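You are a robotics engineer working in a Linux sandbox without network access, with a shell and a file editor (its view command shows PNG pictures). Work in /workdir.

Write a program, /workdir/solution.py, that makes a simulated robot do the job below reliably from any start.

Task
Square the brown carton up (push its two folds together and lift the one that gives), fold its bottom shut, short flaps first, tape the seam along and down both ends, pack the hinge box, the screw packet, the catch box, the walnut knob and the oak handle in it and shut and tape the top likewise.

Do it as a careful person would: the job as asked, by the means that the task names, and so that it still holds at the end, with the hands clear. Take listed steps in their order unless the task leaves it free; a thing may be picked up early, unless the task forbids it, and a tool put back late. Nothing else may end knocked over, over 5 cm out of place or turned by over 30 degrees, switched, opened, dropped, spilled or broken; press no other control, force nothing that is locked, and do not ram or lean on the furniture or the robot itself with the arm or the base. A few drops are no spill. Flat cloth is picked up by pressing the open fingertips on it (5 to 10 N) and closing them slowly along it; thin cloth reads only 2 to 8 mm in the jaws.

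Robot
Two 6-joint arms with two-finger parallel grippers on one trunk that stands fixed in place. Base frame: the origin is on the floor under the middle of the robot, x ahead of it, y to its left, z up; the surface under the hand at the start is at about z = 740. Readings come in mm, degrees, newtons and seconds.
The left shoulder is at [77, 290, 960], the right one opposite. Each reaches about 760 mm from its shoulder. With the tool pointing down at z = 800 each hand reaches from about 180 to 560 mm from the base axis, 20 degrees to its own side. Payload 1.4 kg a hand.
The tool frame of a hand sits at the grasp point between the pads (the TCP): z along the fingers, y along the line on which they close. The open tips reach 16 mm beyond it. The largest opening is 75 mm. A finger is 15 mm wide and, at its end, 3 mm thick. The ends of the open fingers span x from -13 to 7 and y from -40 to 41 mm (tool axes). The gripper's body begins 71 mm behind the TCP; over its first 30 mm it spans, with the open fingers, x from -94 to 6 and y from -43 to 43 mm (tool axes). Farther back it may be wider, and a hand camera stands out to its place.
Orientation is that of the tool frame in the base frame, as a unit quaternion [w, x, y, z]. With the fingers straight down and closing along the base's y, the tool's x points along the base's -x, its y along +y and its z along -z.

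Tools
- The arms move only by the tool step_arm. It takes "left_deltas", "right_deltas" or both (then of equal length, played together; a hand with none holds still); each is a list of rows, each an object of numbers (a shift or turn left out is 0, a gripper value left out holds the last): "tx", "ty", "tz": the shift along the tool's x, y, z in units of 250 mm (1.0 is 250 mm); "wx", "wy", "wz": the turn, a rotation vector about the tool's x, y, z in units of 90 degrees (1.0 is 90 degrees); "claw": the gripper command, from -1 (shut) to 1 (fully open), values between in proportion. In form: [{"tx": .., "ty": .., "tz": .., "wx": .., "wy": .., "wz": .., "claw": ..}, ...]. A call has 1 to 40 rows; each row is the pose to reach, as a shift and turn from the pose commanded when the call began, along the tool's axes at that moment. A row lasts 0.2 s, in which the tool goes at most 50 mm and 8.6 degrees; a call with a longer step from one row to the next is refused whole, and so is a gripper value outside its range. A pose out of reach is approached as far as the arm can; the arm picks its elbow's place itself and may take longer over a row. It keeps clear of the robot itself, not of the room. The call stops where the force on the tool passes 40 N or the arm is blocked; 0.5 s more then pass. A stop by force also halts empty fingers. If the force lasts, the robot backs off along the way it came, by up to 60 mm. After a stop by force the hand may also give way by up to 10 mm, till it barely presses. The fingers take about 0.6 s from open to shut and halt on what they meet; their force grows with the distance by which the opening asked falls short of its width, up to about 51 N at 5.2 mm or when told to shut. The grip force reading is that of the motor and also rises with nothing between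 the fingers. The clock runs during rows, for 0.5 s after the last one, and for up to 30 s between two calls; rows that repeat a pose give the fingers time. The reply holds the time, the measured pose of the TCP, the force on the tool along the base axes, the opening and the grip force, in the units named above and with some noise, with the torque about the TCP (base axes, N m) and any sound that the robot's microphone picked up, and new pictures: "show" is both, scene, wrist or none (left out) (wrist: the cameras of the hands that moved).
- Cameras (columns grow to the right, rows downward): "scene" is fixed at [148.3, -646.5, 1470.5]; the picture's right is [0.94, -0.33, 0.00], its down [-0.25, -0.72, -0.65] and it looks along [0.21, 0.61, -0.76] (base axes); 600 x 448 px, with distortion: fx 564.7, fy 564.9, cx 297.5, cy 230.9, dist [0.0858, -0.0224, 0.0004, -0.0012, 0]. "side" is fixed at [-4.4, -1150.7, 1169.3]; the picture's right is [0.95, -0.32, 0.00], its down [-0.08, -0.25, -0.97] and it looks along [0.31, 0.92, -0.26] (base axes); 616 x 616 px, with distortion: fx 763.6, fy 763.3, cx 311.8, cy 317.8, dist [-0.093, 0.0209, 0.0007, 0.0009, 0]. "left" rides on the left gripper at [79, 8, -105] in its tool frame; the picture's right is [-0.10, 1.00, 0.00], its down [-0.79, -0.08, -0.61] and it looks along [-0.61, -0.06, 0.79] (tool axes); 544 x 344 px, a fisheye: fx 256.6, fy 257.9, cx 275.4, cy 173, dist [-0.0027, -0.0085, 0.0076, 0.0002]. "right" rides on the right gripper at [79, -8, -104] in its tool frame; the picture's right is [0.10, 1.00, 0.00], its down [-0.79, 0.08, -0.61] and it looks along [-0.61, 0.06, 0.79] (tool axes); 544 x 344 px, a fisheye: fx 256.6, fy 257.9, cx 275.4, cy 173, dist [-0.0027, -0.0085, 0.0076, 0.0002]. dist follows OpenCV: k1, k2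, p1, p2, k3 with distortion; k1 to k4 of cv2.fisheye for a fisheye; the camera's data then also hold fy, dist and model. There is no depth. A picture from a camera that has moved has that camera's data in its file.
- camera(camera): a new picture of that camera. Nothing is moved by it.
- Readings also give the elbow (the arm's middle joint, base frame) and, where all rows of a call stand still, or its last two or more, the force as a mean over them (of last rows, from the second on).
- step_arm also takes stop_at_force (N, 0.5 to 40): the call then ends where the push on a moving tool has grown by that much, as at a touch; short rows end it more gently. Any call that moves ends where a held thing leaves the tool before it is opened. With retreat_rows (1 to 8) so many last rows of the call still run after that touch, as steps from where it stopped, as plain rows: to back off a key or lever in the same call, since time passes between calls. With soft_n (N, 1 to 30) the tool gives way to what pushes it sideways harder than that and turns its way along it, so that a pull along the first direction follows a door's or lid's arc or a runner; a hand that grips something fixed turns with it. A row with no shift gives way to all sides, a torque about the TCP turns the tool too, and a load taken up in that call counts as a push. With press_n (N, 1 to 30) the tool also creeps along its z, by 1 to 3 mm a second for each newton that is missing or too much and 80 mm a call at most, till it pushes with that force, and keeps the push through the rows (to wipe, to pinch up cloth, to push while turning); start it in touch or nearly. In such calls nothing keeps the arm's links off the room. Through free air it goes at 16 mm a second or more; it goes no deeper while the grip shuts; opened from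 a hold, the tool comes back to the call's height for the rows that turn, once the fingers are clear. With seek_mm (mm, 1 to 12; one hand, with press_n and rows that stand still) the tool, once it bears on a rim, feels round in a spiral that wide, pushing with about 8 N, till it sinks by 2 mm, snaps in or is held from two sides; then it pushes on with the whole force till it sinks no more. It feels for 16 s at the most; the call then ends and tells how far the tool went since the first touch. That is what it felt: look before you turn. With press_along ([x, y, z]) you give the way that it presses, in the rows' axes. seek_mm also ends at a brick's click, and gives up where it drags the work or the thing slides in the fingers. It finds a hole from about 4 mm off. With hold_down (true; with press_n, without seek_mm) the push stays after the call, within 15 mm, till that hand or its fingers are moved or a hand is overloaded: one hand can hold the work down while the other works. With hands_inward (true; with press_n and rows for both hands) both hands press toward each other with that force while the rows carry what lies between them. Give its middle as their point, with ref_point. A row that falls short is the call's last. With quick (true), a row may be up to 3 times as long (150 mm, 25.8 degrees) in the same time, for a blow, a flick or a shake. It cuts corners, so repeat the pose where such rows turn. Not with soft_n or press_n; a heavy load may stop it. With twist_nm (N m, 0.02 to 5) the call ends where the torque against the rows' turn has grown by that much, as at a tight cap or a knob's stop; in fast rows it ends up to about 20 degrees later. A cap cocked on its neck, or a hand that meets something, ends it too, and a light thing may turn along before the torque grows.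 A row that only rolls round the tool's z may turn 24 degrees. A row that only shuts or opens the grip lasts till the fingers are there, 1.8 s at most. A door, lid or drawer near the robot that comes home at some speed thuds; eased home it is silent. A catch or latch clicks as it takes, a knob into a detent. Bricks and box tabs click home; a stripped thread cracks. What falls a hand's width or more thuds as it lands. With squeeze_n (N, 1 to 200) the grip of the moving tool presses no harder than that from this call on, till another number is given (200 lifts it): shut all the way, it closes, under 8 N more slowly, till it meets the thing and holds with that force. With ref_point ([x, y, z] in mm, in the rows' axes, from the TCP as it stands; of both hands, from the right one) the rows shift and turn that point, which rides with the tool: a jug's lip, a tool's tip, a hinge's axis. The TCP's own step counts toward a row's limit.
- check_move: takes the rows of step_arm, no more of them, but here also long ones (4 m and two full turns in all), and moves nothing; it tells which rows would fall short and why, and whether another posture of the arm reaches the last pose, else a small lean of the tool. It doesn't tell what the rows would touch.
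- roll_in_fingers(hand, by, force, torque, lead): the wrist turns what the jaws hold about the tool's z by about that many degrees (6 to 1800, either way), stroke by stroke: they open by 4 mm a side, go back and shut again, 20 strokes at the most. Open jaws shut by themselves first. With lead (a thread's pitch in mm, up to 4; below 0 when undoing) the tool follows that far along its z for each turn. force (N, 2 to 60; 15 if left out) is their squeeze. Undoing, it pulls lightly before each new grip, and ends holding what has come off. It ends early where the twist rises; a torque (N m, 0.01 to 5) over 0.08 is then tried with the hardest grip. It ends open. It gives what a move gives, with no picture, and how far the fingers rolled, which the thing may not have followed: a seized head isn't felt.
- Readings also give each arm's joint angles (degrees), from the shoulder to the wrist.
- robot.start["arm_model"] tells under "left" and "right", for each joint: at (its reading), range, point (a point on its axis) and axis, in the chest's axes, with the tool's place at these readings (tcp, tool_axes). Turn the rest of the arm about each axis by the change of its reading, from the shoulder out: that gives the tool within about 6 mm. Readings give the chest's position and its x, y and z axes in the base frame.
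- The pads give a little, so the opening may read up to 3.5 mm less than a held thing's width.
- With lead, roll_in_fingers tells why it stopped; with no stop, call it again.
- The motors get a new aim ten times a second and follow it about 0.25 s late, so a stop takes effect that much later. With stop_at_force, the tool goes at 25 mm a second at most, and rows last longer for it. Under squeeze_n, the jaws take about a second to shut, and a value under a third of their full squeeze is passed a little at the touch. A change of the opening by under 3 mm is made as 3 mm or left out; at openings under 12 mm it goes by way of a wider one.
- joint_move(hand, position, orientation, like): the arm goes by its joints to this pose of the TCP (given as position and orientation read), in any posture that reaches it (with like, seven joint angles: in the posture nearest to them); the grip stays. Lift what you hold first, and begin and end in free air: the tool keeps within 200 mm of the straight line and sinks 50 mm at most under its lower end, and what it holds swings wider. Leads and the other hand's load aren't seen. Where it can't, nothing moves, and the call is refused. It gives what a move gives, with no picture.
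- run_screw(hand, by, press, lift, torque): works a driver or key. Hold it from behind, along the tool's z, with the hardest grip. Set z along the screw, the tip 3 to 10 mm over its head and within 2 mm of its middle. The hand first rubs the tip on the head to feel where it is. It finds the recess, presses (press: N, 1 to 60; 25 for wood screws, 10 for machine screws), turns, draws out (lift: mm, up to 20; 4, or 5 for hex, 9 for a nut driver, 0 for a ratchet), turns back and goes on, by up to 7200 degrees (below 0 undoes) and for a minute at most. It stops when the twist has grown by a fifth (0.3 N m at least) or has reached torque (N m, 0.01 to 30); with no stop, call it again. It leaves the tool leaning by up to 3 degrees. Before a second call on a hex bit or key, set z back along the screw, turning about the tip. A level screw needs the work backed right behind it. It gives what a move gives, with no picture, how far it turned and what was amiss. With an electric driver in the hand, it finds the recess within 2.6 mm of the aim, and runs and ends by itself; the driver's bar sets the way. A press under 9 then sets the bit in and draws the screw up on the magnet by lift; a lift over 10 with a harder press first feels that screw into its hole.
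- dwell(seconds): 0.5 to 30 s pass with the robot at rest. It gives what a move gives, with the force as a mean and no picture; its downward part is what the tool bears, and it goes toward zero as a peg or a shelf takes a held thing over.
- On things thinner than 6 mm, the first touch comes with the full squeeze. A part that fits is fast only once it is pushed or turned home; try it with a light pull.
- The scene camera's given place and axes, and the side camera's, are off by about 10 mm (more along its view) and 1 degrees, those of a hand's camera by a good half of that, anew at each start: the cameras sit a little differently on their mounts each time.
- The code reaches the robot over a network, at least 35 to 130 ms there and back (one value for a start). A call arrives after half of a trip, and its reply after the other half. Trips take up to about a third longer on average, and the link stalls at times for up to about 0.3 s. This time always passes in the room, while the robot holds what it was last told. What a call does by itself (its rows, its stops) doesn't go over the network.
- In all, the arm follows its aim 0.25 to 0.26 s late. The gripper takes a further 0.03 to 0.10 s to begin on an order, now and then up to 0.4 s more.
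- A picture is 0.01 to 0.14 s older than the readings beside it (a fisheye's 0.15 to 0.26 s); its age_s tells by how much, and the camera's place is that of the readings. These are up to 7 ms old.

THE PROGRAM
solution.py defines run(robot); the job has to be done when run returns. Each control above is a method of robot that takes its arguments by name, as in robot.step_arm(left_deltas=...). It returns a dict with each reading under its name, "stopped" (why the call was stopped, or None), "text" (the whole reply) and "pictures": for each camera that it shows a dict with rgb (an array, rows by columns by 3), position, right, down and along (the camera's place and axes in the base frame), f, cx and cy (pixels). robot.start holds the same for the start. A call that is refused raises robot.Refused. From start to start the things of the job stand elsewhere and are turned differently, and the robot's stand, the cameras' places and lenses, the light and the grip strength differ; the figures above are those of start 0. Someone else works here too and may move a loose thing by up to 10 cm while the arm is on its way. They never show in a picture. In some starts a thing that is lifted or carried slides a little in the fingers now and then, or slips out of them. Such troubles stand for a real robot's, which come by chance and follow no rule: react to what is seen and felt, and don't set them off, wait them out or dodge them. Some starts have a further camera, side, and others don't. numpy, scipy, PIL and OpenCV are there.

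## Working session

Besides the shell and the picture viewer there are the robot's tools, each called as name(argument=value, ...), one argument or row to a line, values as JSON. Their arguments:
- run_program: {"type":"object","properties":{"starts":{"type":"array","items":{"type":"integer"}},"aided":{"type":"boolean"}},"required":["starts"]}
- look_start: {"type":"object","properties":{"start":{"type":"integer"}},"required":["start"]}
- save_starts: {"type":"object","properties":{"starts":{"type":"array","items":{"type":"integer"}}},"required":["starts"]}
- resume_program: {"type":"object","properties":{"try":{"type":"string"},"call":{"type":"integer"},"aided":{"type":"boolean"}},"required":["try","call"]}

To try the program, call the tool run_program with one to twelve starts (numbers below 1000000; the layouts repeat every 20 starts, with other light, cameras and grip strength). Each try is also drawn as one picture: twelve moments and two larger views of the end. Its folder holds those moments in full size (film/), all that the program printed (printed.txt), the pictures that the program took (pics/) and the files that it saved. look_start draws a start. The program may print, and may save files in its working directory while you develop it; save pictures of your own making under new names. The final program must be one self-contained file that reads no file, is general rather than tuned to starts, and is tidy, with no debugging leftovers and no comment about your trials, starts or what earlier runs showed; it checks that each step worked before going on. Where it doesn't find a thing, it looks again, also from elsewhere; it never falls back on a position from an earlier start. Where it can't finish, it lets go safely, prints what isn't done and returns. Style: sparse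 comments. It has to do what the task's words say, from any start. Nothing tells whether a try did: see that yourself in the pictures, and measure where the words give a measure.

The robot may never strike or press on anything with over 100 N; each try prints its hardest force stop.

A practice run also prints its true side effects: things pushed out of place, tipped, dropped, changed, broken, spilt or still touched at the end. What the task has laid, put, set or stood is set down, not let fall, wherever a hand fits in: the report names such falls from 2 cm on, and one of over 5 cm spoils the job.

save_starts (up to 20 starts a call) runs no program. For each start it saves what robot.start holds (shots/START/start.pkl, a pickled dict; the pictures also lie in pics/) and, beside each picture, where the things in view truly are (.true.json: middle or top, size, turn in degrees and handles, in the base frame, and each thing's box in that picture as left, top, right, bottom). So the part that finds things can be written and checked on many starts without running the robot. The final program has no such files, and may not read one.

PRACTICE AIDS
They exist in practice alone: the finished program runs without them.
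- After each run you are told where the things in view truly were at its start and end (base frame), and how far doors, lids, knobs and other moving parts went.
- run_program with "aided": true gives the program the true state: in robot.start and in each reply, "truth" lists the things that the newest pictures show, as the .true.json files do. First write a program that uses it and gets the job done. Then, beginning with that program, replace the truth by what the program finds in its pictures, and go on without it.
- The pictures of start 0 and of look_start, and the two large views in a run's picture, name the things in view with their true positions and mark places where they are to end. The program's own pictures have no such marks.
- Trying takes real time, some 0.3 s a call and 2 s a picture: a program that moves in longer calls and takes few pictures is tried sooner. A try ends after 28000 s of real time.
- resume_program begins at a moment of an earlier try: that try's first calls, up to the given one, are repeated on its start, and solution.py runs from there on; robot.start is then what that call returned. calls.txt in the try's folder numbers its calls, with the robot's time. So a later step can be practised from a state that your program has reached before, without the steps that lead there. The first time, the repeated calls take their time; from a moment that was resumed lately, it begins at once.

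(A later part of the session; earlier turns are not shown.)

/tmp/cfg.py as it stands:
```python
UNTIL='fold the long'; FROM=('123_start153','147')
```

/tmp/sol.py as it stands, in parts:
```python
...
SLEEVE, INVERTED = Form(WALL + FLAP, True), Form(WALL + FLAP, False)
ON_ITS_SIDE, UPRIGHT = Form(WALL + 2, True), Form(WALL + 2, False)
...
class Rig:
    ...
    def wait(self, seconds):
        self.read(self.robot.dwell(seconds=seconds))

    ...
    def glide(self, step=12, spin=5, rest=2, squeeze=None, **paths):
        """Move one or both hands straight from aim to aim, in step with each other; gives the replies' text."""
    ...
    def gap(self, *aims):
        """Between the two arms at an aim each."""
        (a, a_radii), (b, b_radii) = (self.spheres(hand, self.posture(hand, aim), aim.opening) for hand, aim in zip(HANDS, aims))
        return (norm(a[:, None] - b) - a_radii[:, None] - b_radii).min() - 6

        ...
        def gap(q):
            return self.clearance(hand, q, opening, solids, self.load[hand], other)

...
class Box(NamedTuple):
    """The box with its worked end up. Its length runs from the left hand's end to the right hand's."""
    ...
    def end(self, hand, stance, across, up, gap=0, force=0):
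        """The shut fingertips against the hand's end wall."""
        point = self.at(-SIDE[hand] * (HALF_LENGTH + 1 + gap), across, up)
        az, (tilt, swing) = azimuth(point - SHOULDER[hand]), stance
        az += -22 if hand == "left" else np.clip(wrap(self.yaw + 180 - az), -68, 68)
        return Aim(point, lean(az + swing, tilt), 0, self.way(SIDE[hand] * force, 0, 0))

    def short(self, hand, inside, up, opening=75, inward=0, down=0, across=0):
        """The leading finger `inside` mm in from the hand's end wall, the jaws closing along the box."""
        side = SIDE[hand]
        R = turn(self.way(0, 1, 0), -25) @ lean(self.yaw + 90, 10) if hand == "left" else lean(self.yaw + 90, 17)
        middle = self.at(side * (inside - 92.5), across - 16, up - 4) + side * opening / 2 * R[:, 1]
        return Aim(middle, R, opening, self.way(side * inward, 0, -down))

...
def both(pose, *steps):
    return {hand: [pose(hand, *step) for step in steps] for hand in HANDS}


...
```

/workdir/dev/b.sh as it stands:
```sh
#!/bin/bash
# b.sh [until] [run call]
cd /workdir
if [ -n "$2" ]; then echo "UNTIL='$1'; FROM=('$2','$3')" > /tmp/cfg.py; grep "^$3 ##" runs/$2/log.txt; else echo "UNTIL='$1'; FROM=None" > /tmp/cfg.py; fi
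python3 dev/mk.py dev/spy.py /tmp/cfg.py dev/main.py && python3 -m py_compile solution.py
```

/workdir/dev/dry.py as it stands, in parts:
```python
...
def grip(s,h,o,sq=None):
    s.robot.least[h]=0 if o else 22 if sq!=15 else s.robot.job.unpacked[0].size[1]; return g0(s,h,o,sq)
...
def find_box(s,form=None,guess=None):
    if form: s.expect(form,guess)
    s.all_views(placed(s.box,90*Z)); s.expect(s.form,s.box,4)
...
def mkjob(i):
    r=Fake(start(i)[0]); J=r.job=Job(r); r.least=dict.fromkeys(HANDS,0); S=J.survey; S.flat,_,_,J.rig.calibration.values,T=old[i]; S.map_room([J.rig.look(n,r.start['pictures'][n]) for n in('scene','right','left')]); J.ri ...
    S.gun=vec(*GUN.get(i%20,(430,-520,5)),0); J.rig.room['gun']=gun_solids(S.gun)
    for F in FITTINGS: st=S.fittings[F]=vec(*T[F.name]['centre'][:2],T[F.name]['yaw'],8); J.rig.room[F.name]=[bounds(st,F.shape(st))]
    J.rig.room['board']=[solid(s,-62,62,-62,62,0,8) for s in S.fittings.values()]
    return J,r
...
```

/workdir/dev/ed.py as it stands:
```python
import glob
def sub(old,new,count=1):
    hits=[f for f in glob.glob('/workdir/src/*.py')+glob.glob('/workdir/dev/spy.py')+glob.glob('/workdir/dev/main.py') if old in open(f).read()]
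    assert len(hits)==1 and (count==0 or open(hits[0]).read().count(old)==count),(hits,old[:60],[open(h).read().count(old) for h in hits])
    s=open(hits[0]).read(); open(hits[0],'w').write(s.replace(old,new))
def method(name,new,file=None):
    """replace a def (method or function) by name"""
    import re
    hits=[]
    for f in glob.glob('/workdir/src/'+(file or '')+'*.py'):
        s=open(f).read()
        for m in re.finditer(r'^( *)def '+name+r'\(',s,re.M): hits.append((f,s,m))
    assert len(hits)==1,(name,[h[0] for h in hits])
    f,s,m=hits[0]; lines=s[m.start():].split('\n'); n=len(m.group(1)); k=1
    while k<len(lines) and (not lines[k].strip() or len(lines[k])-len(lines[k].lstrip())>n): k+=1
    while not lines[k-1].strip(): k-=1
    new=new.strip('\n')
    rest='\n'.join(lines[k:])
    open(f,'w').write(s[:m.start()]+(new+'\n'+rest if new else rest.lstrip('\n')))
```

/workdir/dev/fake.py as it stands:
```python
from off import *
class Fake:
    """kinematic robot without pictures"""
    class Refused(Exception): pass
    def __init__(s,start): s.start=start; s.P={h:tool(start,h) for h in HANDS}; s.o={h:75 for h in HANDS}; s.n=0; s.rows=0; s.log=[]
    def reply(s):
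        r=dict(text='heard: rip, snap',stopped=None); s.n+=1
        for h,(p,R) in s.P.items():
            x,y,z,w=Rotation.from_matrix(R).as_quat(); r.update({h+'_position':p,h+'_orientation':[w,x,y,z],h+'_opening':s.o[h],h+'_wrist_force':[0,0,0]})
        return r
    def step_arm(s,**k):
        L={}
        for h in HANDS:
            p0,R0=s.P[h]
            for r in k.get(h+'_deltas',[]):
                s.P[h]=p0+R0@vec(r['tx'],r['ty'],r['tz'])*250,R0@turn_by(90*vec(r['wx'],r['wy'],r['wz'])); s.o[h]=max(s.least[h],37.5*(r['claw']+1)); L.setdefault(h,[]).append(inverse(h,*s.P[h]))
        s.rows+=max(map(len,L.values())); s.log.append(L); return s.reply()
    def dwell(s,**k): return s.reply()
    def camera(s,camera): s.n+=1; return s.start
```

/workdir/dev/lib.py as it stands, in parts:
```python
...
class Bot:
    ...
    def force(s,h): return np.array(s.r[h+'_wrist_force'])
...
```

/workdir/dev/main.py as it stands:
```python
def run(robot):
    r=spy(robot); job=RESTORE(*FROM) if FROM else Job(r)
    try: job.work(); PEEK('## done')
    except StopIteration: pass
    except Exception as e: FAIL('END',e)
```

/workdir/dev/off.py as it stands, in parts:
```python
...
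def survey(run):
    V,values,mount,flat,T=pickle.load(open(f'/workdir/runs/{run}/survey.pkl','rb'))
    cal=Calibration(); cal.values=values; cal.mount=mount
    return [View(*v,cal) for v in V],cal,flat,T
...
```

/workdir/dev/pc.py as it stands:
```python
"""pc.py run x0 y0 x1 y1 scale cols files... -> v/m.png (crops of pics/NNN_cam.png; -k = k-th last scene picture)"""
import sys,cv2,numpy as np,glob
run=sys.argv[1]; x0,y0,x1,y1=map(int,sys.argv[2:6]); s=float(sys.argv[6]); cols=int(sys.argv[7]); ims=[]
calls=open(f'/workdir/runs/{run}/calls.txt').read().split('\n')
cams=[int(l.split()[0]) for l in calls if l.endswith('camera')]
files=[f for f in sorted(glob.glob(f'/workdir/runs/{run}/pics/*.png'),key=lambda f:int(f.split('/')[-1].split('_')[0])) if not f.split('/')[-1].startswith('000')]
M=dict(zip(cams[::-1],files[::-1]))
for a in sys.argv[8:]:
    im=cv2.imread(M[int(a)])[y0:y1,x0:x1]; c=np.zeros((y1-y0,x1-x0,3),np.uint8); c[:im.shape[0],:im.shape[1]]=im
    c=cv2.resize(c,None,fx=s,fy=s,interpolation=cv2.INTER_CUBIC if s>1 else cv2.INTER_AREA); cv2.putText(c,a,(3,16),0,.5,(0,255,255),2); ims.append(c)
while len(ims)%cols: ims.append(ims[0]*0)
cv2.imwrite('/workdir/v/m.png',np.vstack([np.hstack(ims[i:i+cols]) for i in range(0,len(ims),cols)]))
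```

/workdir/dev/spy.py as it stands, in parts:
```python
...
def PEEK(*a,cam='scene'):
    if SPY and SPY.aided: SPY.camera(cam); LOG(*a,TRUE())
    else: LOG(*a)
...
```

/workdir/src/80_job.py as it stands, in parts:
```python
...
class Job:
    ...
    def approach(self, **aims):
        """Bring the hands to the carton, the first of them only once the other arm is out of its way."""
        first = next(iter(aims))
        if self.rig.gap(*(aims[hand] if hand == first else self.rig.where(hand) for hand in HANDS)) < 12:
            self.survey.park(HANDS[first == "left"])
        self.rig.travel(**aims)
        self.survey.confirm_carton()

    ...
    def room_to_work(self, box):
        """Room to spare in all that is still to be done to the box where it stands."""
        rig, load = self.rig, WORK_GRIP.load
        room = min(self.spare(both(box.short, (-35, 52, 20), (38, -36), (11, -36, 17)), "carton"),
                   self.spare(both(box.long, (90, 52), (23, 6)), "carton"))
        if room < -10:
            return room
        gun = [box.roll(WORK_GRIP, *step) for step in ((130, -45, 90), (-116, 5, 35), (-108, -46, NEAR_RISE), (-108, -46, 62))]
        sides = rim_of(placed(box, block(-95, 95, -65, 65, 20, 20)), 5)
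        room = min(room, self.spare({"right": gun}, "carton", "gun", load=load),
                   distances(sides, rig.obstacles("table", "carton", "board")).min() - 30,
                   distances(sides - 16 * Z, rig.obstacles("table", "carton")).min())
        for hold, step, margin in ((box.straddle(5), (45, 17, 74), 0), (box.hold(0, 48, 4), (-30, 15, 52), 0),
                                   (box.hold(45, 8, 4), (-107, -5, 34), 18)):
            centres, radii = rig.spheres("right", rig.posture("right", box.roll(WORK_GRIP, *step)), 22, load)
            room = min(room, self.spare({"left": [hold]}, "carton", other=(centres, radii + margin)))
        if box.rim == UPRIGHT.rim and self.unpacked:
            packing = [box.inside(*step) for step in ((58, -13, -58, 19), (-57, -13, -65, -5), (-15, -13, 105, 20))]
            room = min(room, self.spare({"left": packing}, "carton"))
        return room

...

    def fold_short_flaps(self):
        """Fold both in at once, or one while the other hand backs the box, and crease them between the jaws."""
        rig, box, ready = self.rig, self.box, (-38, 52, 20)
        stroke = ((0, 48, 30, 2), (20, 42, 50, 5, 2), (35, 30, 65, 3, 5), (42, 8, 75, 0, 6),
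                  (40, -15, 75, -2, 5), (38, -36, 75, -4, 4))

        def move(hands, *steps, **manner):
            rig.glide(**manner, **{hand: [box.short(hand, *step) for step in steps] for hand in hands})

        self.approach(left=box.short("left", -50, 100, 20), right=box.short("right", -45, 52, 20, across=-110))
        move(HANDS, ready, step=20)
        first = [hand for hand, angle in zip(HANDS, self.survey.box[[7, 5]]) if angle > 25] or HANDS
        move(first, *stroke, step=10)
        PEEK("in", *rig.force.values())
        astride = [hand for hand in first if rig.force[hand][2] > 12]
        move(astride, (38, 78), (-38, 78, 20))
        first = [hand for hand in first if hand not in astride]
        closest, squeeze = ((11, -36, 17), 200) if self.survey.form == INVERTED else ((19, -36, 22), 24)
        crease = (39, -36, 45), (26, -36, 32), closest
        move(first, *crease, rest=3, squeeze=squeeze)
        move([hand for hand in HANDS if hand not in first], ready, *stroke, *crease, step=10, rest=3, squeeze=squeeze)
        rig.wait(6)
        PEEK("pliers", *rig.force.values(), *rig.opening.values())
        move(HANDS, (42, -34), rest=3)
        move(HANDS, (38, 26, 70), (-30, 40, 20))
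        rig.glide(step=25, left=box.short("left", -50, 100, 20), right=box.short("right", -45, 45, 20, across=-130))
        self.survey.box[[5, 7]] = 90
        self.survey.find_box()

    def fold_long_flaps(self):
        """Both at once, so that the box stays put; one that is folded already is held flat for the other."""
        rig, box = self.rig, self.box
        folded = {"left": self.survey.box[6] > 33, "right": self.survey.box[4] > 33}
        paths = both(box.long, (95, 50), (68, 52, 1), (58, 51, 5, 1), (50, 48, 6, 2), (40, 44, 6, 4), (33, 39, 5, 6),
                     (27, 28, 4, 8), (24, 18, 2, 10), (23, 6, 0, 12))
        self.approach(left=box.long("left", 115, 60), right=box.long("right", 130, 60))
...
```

```bash
cd /workdir && cut -c1-200 runs/127_start153/log.txt | head -40
```

```text
147 room to work 15.06
147 ## fold the short bottom flaps 0
154 still there 0.77 0.73
157   > stopped in row 14 (left hand): the force on the tool passed its limit at 46 N (the readings are from after the stop); the commanded pose is now the measured one
157 FAILED fold the short bottom flaps a move ended early: stopped in row 14 (left hand): the force on the tool passed its limit at 46 N (the readings are from after the stop); the commanded pose is n
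157 failed [[-1.8, 3.2, 4.6], [0.09, 0.22, -0.05], [0.0, -0.6, 1.3], [-0.02, 0.06, 0.01]]
157 ## find the carton again 44
171 identify (162, False, array([ 308., -101.,  -47.,   -6.,   -2.,    3.,   -7.,   -0.]), 0.87)  
171 room to work -43.96
171 workplace Box(x=390, y=-120, yaw=-44, rim=162) 18.66
171 ## make room at the bottom 81
171 workplace Box(x=390, y=-120, yaw=-44, rim=162) 18.66
171 drag left 0 0 35 26.12
176 still there 0.76 0.58
186 box [ 385.9 -120.9  -42.8   -7.4   -5.2   -1.6   -7.8    1.1] 0.90  
186 room to work 13.60
186 ## fold the short bottom flaps 145
193 still there 0.77 0.70
196   > stopped in row 14 (left hand): the force on the tool passed its limit at 52 N (the readings are from after the stop); the commanded pose is now the measured one
196 FAILED fold the short bottom flaps a move ended early: stopped in row 14 (left hand): the force on the tool passed its limit at 52 N (the readings are from after the stop); the commanded pose is n
196 failed [[-1.4, 2.9, 4.5], [0.1, 0.19, -0.04], [1.6, -1.5, 1.3], [0.03, 0.1, 0.01]]
196 ## find the carton again 182
210 identify (162, False, array([332., -82., -37.,  -6.,  -2.,   3.,  -7.,  -1.]), 0.88)  
210 room to work -17.16
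210 workplace Box(x=390, y=-120, yaw=-44, rim=162) 18.66
210 ## make room at the bottom 221
210 workplace Box(x=390, y=-120, yaw=-44, rim=162) 18.66
210 drag left 0 0 35 26.12
215 still there 0.76 0.41
225 box [ 384.8 -120.5  -42.6   -7.8   -5.7   -1.2   -7.7    1.1] 0.93  
225 room to work 12.79
225 ## fold the short bottom flaps 280
232 still there 0.78 0.70
235   > stopped in row 14 (left hand): the force on the tool passed its limit at 50 N (the readings are from after the stop); the commanded pose is now the measured one
235 FAILED fold the short bottom flaps a move ended early: stopped in row 14 (left hand): the force on the tool passed its limit at 50 N (the readings are from after the stop); the commanded pose is n
235 failed [[-0.8, 1.2, 4.2], [0.07, 0.18, -0.03], [0.4, -1.1, -0.2], [0.06, 0.08, -0.04]]
235 ## find the carton again 314
249 identify (162, False, array([302., -43., -44.,  -3.,  -5.,   6.,  -6.,  -0.]), 0.61) (162, False, array([302., -43., -44.,  -3.,  -4.,   6.,  -6.,  -1.]), 0.63)  
249 room to work -56.54
249 workplace Box(x=390, y=-120, yaw=-44, rim=162) 18.66
```

```bash
cd /workdir && cat > /tmp/e.py <<'E'
from ed import *
method("fold_short_flaps",'''
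    def fold_short_flaps(self):
        """Fold each in and crease it between the jaws, while the other hand holds the box by its far end."""
        rig, box = self.rig, self.box
        closest, squeeze = ((11, -36, 17), 200) if self.survey.form == INVERTED else ((19, -36, 22), 24)

        def move(hand, *steps, **manner):
            rig.glide(**manner, **{hand: [box.short(hand, *step) for step in steps]})

        def fold(hand):
            move(hand, (-38, 84, 20), (-38, 52, 20), step=20)
            move(hand, (0, 48, 30, 2), (20, 42, 50, 5, 2), (35, 30, 65, 3, 5), (42, 8, 75, 0, 6),
                 (40, -15, 75, -2, 5), (38, -36, 75, -4, 4), step=10)
            PEEK("in", hand, *rig.force.values())
            move(hand, (39, -36, 45), (26, -36, 32), closest, rest=3, squeeze=squeeze)

        self.approach(left=box.short("left", -50, 100, 20), right=box.short("right", 30, 98, 60))
        if self.survey.box[5] < 25:
            move("right", (30, 32, 60))
            rig.grip("right", 0, 25)
            fold("left")
            rig.grip("right", 60)
            move("right", (30, 84, 60), step=20)
            fold("right")
        else:
            fold("right")
            fold("left")
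        rig.wait(6)
        PEEK("pliers", *rig.force.values(), *rig.opening.values())
        rig.glide(rest=3, **both(box.short, (42, -34)))
        rig.glide(**both(box.short, (38, 26, 70), (-30, 40, 20)))
        rig.glide(step=25, left=box.short("left", -50, 100, 20), right=box.short("right", -45, 45, 20, across=-130))
        self.survey.box[[5, 7]] = 90
        self.survey.find_box()
''')
sub("both(box.short, (-35, 52, 20), (38, -36), (11, -36, 17))","both(box.short, (30, 98, 60), (-38, 84, 20), (38, -36), (11, -36, 17))")
E
dev/py /tmp/e.py; K="room to,workplace" PYTHONUNBUFFERED=1 timeout 550 dev/py dev/dry.py $(seq 0 19) 2>&1 | grep -v "^room to\|^workplace" | cut -c1-200 | tail -40
```

```text
0 8 s 296 3646 | workp (390, -120, -44) 19 | workp (410, -100, -44) 19
1 6 s 267 3465 | workp (390, -120, -44) 19 | workp (410, -100, -44) 19
2 7 s 297 3656 | workp (390, -120, -44) 19 | workp (410, -100, -44) 19
3 9 s 296 3629 | workp (390, -120, -44) 19 | workp (410, -100, -44) 19
4 9 s 296 3693 | workp (390, -120, -44) 19 | workp (410, -100, -44) 19
5 8 s 298 3717 | workp (390, -120, -44) 19 | workp (410, -100, -44) 19
6 8 s 285 3528 | workp (390, -120, -44) 19 | workp (410, -100, -44) 19
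7 11 s 299 3758 | workp (390, -120, -44) 19 | workp (390, -120, -44) 19
8 8 s 280 3607 | workp (390, -120, -44) 19 | workp (410, -100, -44) 19 | askew oak handle
9 10 s 308 3728 | workp (390, -120, -44) 19 | workp (390, -120, -44) 19
10 7 s 291 3564 | workp (390, -120, -44) 19 | workp (410, -100, -44) 19
11 8 s 296 3585 | workp (390, -120, -44) 19 | workp (390, -120, -44) 19
12 7 s 291 3539 | workp (390, -120, -44) 19 | workp (410, -100, -44) 19
13 9 s 297 3650 | workp (390, -120, -44) 19 | workp (410, -100, -44) 19
14 10 s 297 3681 | workp (390, -120, -44) 19 | workp (410, -100, -44) 19
15 8 s 297 3677 | workp (390, -120, -44) 19 | workp (410, -100, -44) 19
16 10 s 308 3715 | workp (390, -120, -44) 19 | workp (410, -100, -44) 19
17 10 s 306 3737 | workp (390, -120, -44) 19 | workp (410, -100, -44) 19 | askew hinge box
18 8 s 296 3653 | workp (390, -120, -44) 19 | workp (410, -100, -44) 19
19 8 s 298 3687 | workp (370, -180, -48) 19 | workp (390, -120, -44) 15
```

```bash
cd /workdir && cat > /tmp/t.py <<'E'
from top import *
J,r=mkjob(13)
S=[(-38,84,20),(-38,52,20),(0,48,30),(20,42,50),(35,30,65),(42,8,75),(40,-15,75),(38,-36,75),(39,-36,45),(26,-36,32),(11,-36,17),(19,-36,22)]
for b in (Box(378,-126,-44,162),Box(365,-164,-48,162),Box(405,-100,-44,UPRIGHT.rim)):
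    print('sym ',[round(J.rig.gap(b.short('left',*s),b.short('right',*s))) for s in S])
    print('L1st',[round(J.rig.gap(b.short('left',*s),b.short('right',30,32,60)._replace(opening=0))) for s in S])
    print('R2nd',[round(J.rig.gap(b.short('left',19,-36,22),b.short('right',*s))) for s in [(30,32,60),(30,84,60)]+S])
E
dev/py /tmp/t.py 2>&1 | tail -9; dev/b.sh "fold the long" 123_start153 147
```

```text
sym  [143, 146, 130, 119, 90, 76, 80, 84, 82, 94, 107, 97]
L1st [141, 145, 122, 114, 112, 114, 116, 116, 102, 109, 117, 111]
R2nd [108, 101, 136, 136, 125, 115, 103, 105, 103, 102, 90, 96, 102, 97]
sym  [130, 133, 116, 114, 90, 76, 80, 84, 82, 94, 107, 97]
L1st [128, 132, 116, 114, 112, 111, 109, 109, 102, 108, 109, 108]
R2nd [108, 101, 110, 110, 109, 108, 103, 105, 103, 102, 89, 95, 102, 97]
sym  [171, 179, 140, 119, 90, 76, 80, 84, 82, 95, 108, 98]
L1st [149, 153, 122, 115, 112, 114, 116, 116, 102, 109, 118, 112]
R2nd [108, 101, 161, 158, 125, 115, 104, 106, 103, 102, 90, 96, 103, 98]
147 ## fold the short bottom flaps 589
2379 lines
```

resume_program(
  try="123_start153",
  call=147,
  aided=true,
)

```text
start 153: the program ran to its end; ended at 1611 s after 583 calls; force stops 4, the hardest at 48 N; side effects: fit carton right bottom is still touched; fit carton front bottom is still touched; picture: runs/128_start153/film.png
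truly, at the start (base frame, mm): hinge box middle [659.0, 245.0, 761.0], turned 10.0 degrees; brown carton inside top [436.0, -192.0, 808.0], turned -105.0 degrees; screw packet middle [689.0, 156.0, 763.0], turned 21.0 degrees; catch box middle [590.0, 130.0, 759.0], turned 14.0 degrees; walnut knob middle [553.0, 217.0, 765.0], turned -74.0 degrees; oak handle middle [484.0, 148.0, 760.0], turned -68.0 degrees; brown carton front bottom flap middle [398.0, -182.0, 742.0], turned to 0.0 degrees (shut 90.0, open 0.0); brown carton left bottom flap middle [410.0, -154.0, 748.0], turned to 0.0 degrees (shut 90.0, open 0.0); brown carton back bottom flap middle [365.0, -307.0, 750.0], turned to 0.0 degrees (shut 90.0, open 0.0); brown carton left wall middle [485.0, -174.0, 748.0], turned to 2.0 degrees (shut 90.0, open 0.0); brown carton back wall middle [443.0, -329.0, 750.0], turned to 178.0 degrees (shut 90.0, open 0.0); brown carton right bottom flap middle [361.0, -338.0, 744.0], turned to -0.0 degrees (shut 90.0, open 0.0); brown carton right wall middle [435.0, -358.0, 744.0], turned to 2.0 degrees (shut 90.0, open 0.0); brown carton left top flap middle [560.0, -194.0, 748.0], turned to 0.0 degrees (shut 90.0, open 0.0); brown carton front top flap middle [556.0, -224.0, 742.0], turned to 0.0 degrees (shut 90.0, open 0.0); brown carton back top flap middle [522.0, -350.0, 750.0], turned to 0.0 degrees (shut 90.0, open 0.0)
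truly, at the end (base frame, mm): brown carton middle [254.0, -125.0, 937.0], turned -92.0 degrees; hinge box middle [659.0, 245.0, 761.0], turned 10.0 degrees; brown carton inside top [328.0, -119.0, 965.0], turned -92.0 degrees; screw packet middle [689.0, 156.0, 763.0], turned 21.0 degrees; catch box middle [590.0, 130.0, 759.0], turned 14.0 degrees; walnut knob middle [553.0, 217.0, 765.0], turned -74.0 degrees; oak handle middle [484.0, 148.0, 760.0], turned -68.0 degrees; brown carton right bottom flap middle [329.0, -233.0, 1018.0], turned to -56.6 degrees (shut 90.0, open 0.0); brown carton front bottom flap middle [270.0, -104.0, 1014.0], turned to -1.5 degrees (shut 90.0, open 0.0); brown carton right wall middle [317.0, -223.0, 951.0], turned to 90.2 degrees (shut 90.0, open 0.0); brown carton left bottom flap middle [329.0, -58.0, 943.0], turned to 101.6 degrees (shut 90.0, open 0.0); brown carton back bottom flap middle [405.0, -114.0, 988.0], turned to -5.3 degrees (shut 90.0, open 0.0); brown carton back wall middle [385.0, -135.0, 912.0], turned to 89.8 degrees (shut 90.0, open 0.0); brown carton right top flap middle [301.0, -243.0, 878.0], turned to -0.0 degrees (shut 90.0, open 0.0); brown carton left wall middle [322.0, -37.0, 898.0], turned to 90.2 degrees (shut 90.0, open 0.0); brown carton front top flap middle [238.0, -146.0, 861.0], turned to 0.2 degrees (shut 90.0, open 0.0)
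truly, parts that move: brown carton front bottom flap turns from 90 (shut) to 0 (open) degrees: 0 at the start, -2.2 to 5.6 on the way, -1.5 at the end; brown carton left bottom flap turns from 90 (shut) to 0 (open) degrees: 0 at the start, 0 to 168.4 on the way, 101.6 at the end; brown carton back bottom flap turns from 90 (shut) to 0 (open) degrees: 0 at the start, -11.7 to 0 on the way, -5.3 at the end; brown carton left wall turns from 90 (shut) to 0 (open) degrees: 2 at the start, 2 to 90.8 on the way, 90.2 at the end; brown carton back wall turns from 90 (shut) to 0 (open) degrees: 178 at the start, 89.2 to 178 on the way, 89.8 at the end; brown carton right bottom flap turns from 90 (shut) to 0 (open) degrees: -0 at the start, -90 to 43.4 on the way, -56.6 at the end; brown carton right wall turns from 90 (shut) to 0 (open) degrees: 2 at the start, 2 to 90.8 on the way, 90.2 at the end; brown carton left top flap turns from 90 (shut) to 0 (open) degrees: 0 at the start, 0 to 2.9 on the way, 1.2 at the end
FAILED 167 fold the short bottom flaps a move ended early: stopped in row 8 (right hand): the force
FAILED 331 fold the short bottom flaps a move ended early: stopped in row 17 (left hand): the force
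FAILED 400 make room at the bottom the flap is not between the fingers
FAILED 419 make room at the bottom the flap is not between the fingers
FAILED 438 make room at the bottom the flap is not between the fingers
FAILED 457 make room at the bottom the flap is not between the fingers
FAILED 476 make room at the bottom the flap is not between the fingers
FAILED 526 fold the short bottom flaps a move ended early: stopped in row 5 (right hand): the force
FAILED 595 make room at the bottom the flap is not between the fingers
FAILED 640 fold the short bottom flaps a move ended early: stopped in row 17 (right hand): the forc
FAILED 656 find the carton again the carton was not found
FAILED 668 find the carton again the carton was not found
FAILED 680 find the carton again the carton was not found
FAILED 692 find the carton again the carton was not found
FAILED 704 find the carton again the carton was not found
FAILED 716 find the carton again the carton was not found
FAILED 728 find the carton again the carton was not found
FAILED 729 END could not find the carton again
```

```bash
cd /workdir && cut -c1-200 runs/128_start153/log.txt | head -40
```

```text
147 room to work 14.78
147 ## fold the short bottom flaps 0
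153 still there 0.55 0.55
158 in left [ 1.5 -2.2  3.6] [-1.7  0.7 -0.1] | C[332, -175, 854] y-42 t90 bb-9 fb-0 lb148 rb1 ft0 lt1 rt-0? lw88 rw88 
160   > stopped in row 1 (left hand): the held thing left the tool; the commanded pose is now the measured one
164   > stopped in row 7 (left hand): the held thing left the tool; the commanded pose is now the measured one
166 in right [ 0.8 -1.9  4.8] [ 2.4 -1.2  9.6] | C[329, -167, 854] y-40 t90 bb-9? fb-0 lb162 rb-44 ft0 lt1 rt-0 lw87 rw87 
167   > stopped in row 8 (right hand): the force on the tool passed its limit at 48 N (the readings are from after the stop); the commanded pose is now the measured one
167 FAILED fold the short bottom flaps a move ended early: stopped in row 8 (right hand): the force on the tool passed its limit at 48 N (the readings are from after the stop); the commanded pose is n
168 failed [[3.6, -2.4, -0.7], [0.91, 0.82, 0.11], [-2.5, 0.4, 16.2], [-0.34, 0.48, 0.05]] | C[328, -166, 854] y-40 t90 bb-9 fb-0 lb162 rb-12 ft0? lt1 rt-0 lw88 rw88 
168 ## find the carton again 102
183 identify (162, False, array([ 362., -117.,  -43.,   -3.,   -1.,  -16.,  -10.,    1.]), 0.81) | [ 365.5 -117.5] -43.3 | C[318, -165, 854] y-43 t90 bb-9 fb-0 lb100 rb-15 ft-0 lt1? rt-0 lw88 rw88 
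183 room to work -0.05
183 workplace Box(x=370, y=-160, yaw=-48, rim=162) 17.81
183 ## make room at the bottom 150
183 workplace Box(x=370, y=-160, yaw=-48, rim=162) 17.81
183 drag left 2 180 35 29.03
188 still there 0.77 0.53
198 box [ 369.9 -162.3  -46.7   -4.    -3.9  -19.7   -7.5    5.4] 0.88 | [ 373.5 -161.5] -46.7 | C[323, -204, 854] y-47 t90 bb-5 fb-0 lb100 rb-15 bt1? ft1 lt1 rt-0? lw87 rw87 
198 room to work 14.09
198 ## fold the short bottom flaps 211
204 still there 0.68 0.68
209 in left [ 0.5 -1.5  2.6] [-1.   0.2  0.5] | C[316, -205, 854] y-44 t90 bb-12 fb-0 lb148 rb-1 bt1? ft1 lt1 rt-0? lw88 rw88 
211   > right hand out of reach, approached as far as the arm can: row 1 (row 1: the arm can't take that pose from this posture; short by 0.0 mm and 3.0 degrees) ; stopped in row 1 (left hand): the he
215   > stopped in row 7 (left hand): the held thing left the tool; the commanded pose is now the measured one
217 in right [ 2.4 -2.6  4. ] [ 0.8 -1.2 29.3] | C[312, -193, 854] y-43 t90 bb-12? fb-0 lb164 rb-19 bt1? ft0 lt1 rt-0 lw87 rw87 
220 pliers [ 3.2 -4.   6. ] [-2.1  1.7 29.4] 19.70 34.20 | C[313, -192, 854] y-43 t90 bb-12? fb-0 lb164 rb8 bt1? ft-1 lt1 rt-0 lw87 rw87 
230 box [ 373.2 -272.4  -70.2   -1.6   -2.7    8.6  -10.2   90. ] 0.96 | [ 377.  -272.5] -68.9 | C[313, -294, 854] y-69 t90 bb-9 fb-1 lb101 rb14 bt1? ft1 lt1 rt-0? lw87 rw87 
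230 room to work -178.83
230 workplace Box(x=370, y=-160, yaw=-48, rim=162) 17.81
230 ## make room at the bottom 348
230 workplace Box(x=370, y=-160, yaw=-48, rim=162) 17.81
230 drag right 1 0 35 66.29
235 still there 0.85 0.80
245 box [ 368.3 -166.   -44.7   -4.    -0.9    8.7  -11.1   90. ] 0.95 | [ 372.5 -164.5] -45.0 | C[323, -210, 854] y-45 t90 bb-9 fb-1 lb100 rb10 bt1? ft-0 lt1 rt-0? lw87 rw87 
245 room to work 7.07
245 ## fold the short bottom flaps 412
252 still there 0.82 0.82
257 in left [ 0.5 -0.8  2.8] [1.3 0.1 1.8] | C[320, -212, 854] y-43 t90 bb-10 fb-1 lb153 rb0 bt1? ft-0 lt1 rt-0? lw88 rw88 
259   > stopped in row 1 (left hand): the held thing left the tool; the commanded pose is now the measured one
```

```bash
cd /workdir; grep " in \|> \|pliers" runs/128_start153/log.txt | sed 's/; the commanded pose is now the measured one//' | cut -c1-170 | head -32; sed -n 154,168p runs/128_start153/calls.txt | tr '\n' ';'; python3 dev/pc.py 128_start153 60 40 400 300 1.5 2 158 166 209 217
```

```text
158 in left [ 1.5 -2.2  3.6] [-1.7  0.7 -0.1] | C[332, -175, 854] y-42 t90 bb-9 fb-0 lb148 rb1 ft0 lt1 rt-0? lw88 rw88 
160   > stopped in row 1 (left hand): the held thing left the tool
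164   > stopped in row 7 (left hand): the held thing left the tool
166 in right [ 0.8 -1.9  4.8] [ 2.4 -1.2  9.6] | C[329, -167, 854] y-40 t90 bb-9? fb-0 lb162 rb-44 ft0 lt1 rt-0 lw87 rw87 
167   > stopped in row 8 (right hand): the force on the tool passed its limit at 48 N (the readings are from after the stop)
167 FAILED fold the short bottom flaps a move ended early: stopped in row 8 (right hand): the force on the tool passed its limit at 48 N (the readings are from after the 
209 in left [ 0.5 -1.5  2.6] [-1.   0.2  0.5] | C[316, -205, 854] y-44 t90 bb-12 fb-0 lb148 rb-1 bt1? ft1 lt1 rt-0? lw88 rw88 
211   > right hand out of reach, approached as far as the arm can: row 1 (row 1: the arm can't take that pose from this posture; short by 0.0 mm and 3.0 degrees) ; stoppe
215   > stopped in row 7 (left hand): the held thing left the tool
217 in right [ 2.4 -2.6  4. ] [ 0.8 -1.2 29.3] | C[312, -193, 854] y-43 t90 bb-12? fb-0 lb164 rb-19 bt1? ft0 lt1 rt-0 lw87 rw87 
220 pliers [ 3.2 -4.   6. ] [-2.1  1.7 29.4] 19.70 34.20 | C[313, -192, 854] y-43 t90 bb-12? fb-0 lb164 rb8 bt1? ft-1 lt1 rt-0 lw87 rw87 
257 in left [ 0.5 -0.8  2.8] [1.3 0.1 1.8] | C[320, -212, 854] y-43 t90 bb-10 fb-1 lb153 rb0 bt1? ft-0 lt1 rt-0? lw88 rw88 
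259   > stopped in row 1 (left hand): the held thing left the tool
264 in right [ 0.4 -1.  -0.1] [ 0.6 -0.4  3.2] | C[310, -200, 855] y-41 t90 bb-10? fb-1 lb164 rb-55 bt1? ft0 lt1 rt-0 lw86 rw86 
265   > stopped in row 4 (left hand): the held thing left the tool
268 pliers [-1.6  0.9  3.1] [ 3.4 -4.7 15. ] 16.30 55.30 | C[305, -196, 856] y-41 t89 bb-10? fb-1 lb167 rb-61 bt1? ft-0 lt1 rt-0 lw87 rw87 
289 in left [ 1.4 -3.3 29.8] [-2.1  0.8  2.3] | C[308, -213, 857] y-47 t90 bb-9 fb-1 lb143 rb-53 bt1? ft1 lt1 rt0? lw87 rw87 
295 in right [ 0.3 -1.6  0.5] [ 0.9 -0.6  0.9] | C[262, -146, 854] y-54 t90 bb-9 fb-1 lb106 rb-27 bt1? ft0 lt1? rt0 lw87 rw87 
298 pliers [ 0.3 -1.6 -0.1] [-1.   1.5  0.2] 16.70 17.20 | C[262, -146, 854] y-54 t90 bb-9 fb-1 lb106 rb-27 bt1? ft0 lt1? rt0 lw87 rw87 
331   > stopped in row 17 (left hand): the force on the tool passed its limit at 42 N (the readings are from after the stop)
331 FAILED fold the short bottom flaps a move ended early: stopped in row 17 (left hand): the force on the tool passed its limit at 42 N (the readings are from after the 
372 in left [ 0.3 -2.   2.3] [-0.9  0.  -0.6] | C[313, -206, 859] y-47 t90 bb-5 fb-0 lb154 rb-32 bt0? ft0 lt1 rt0? lw87 rw87 
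375   > stopped in row 4 (left hand): the held thing left the tool
378   > stopped in row 19 (left hand): the held thing left the tool
380 in right [-1.3  1.5 -1.9] [ 2.5 -0.9  1.6] | C[319, -195, 863] y-40 t91 bb-5? fb-0 lb166 rb-72 bt0? ft0 lt1 rt0 lw84 rw84 
383 pliers [-2.7  1.7 -0.9] [ 1.1 -2.2  0.7] 16.80 59.70 | C[313, -189, 861] y-38 t90 bb-5? fb-0 lb165 rb-76 bt0? ft1 lt1 rt0 lw81 rw81 
516 in left [-1.   1.8  0.5] [ 0.  -0.5  0.7] | C[310, -191, 854] y-49 t90 bb-6 fb-0 lb148 rb-47 bt1? ft1 lt1 rt0? lw87 rw87 
517   > stopped in row 10 (left hand): the held thing left the tool
518   > stopped in row 1 (left hand): the held thing left the tool
521   > stopped in row 4 (left hand): the held thing left the tool
525 in right [ 2.2 -4.3 -0.5] [-2.2  3.  32.4] | C[325, -188, 854] y-43 t90 bb-6? fb6 lb163 rb-44 bt1? ft1 lt1 rt0 lw88 rw88 
526   > stopped in row 5 (right hand): the force on the tool passed its limit at 40 N (the readings are from after the stop)
154 348.8 s step_arm;155 353.0 s step_arm;156 354.5 s step_arm;157 359.7 s step_arm;158 359.8 s camera;159 362.9 s step_arm;160 364.1 s step_arm;161 365.5 s step_arm;162 367.1 s step_arm;163 369.4 s step_arm;164 371.6 s step_arm;165 375.0 s step_arm;166 375.0 s camera;167 377.3 s step_arm;168 377.4 s camera;
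```

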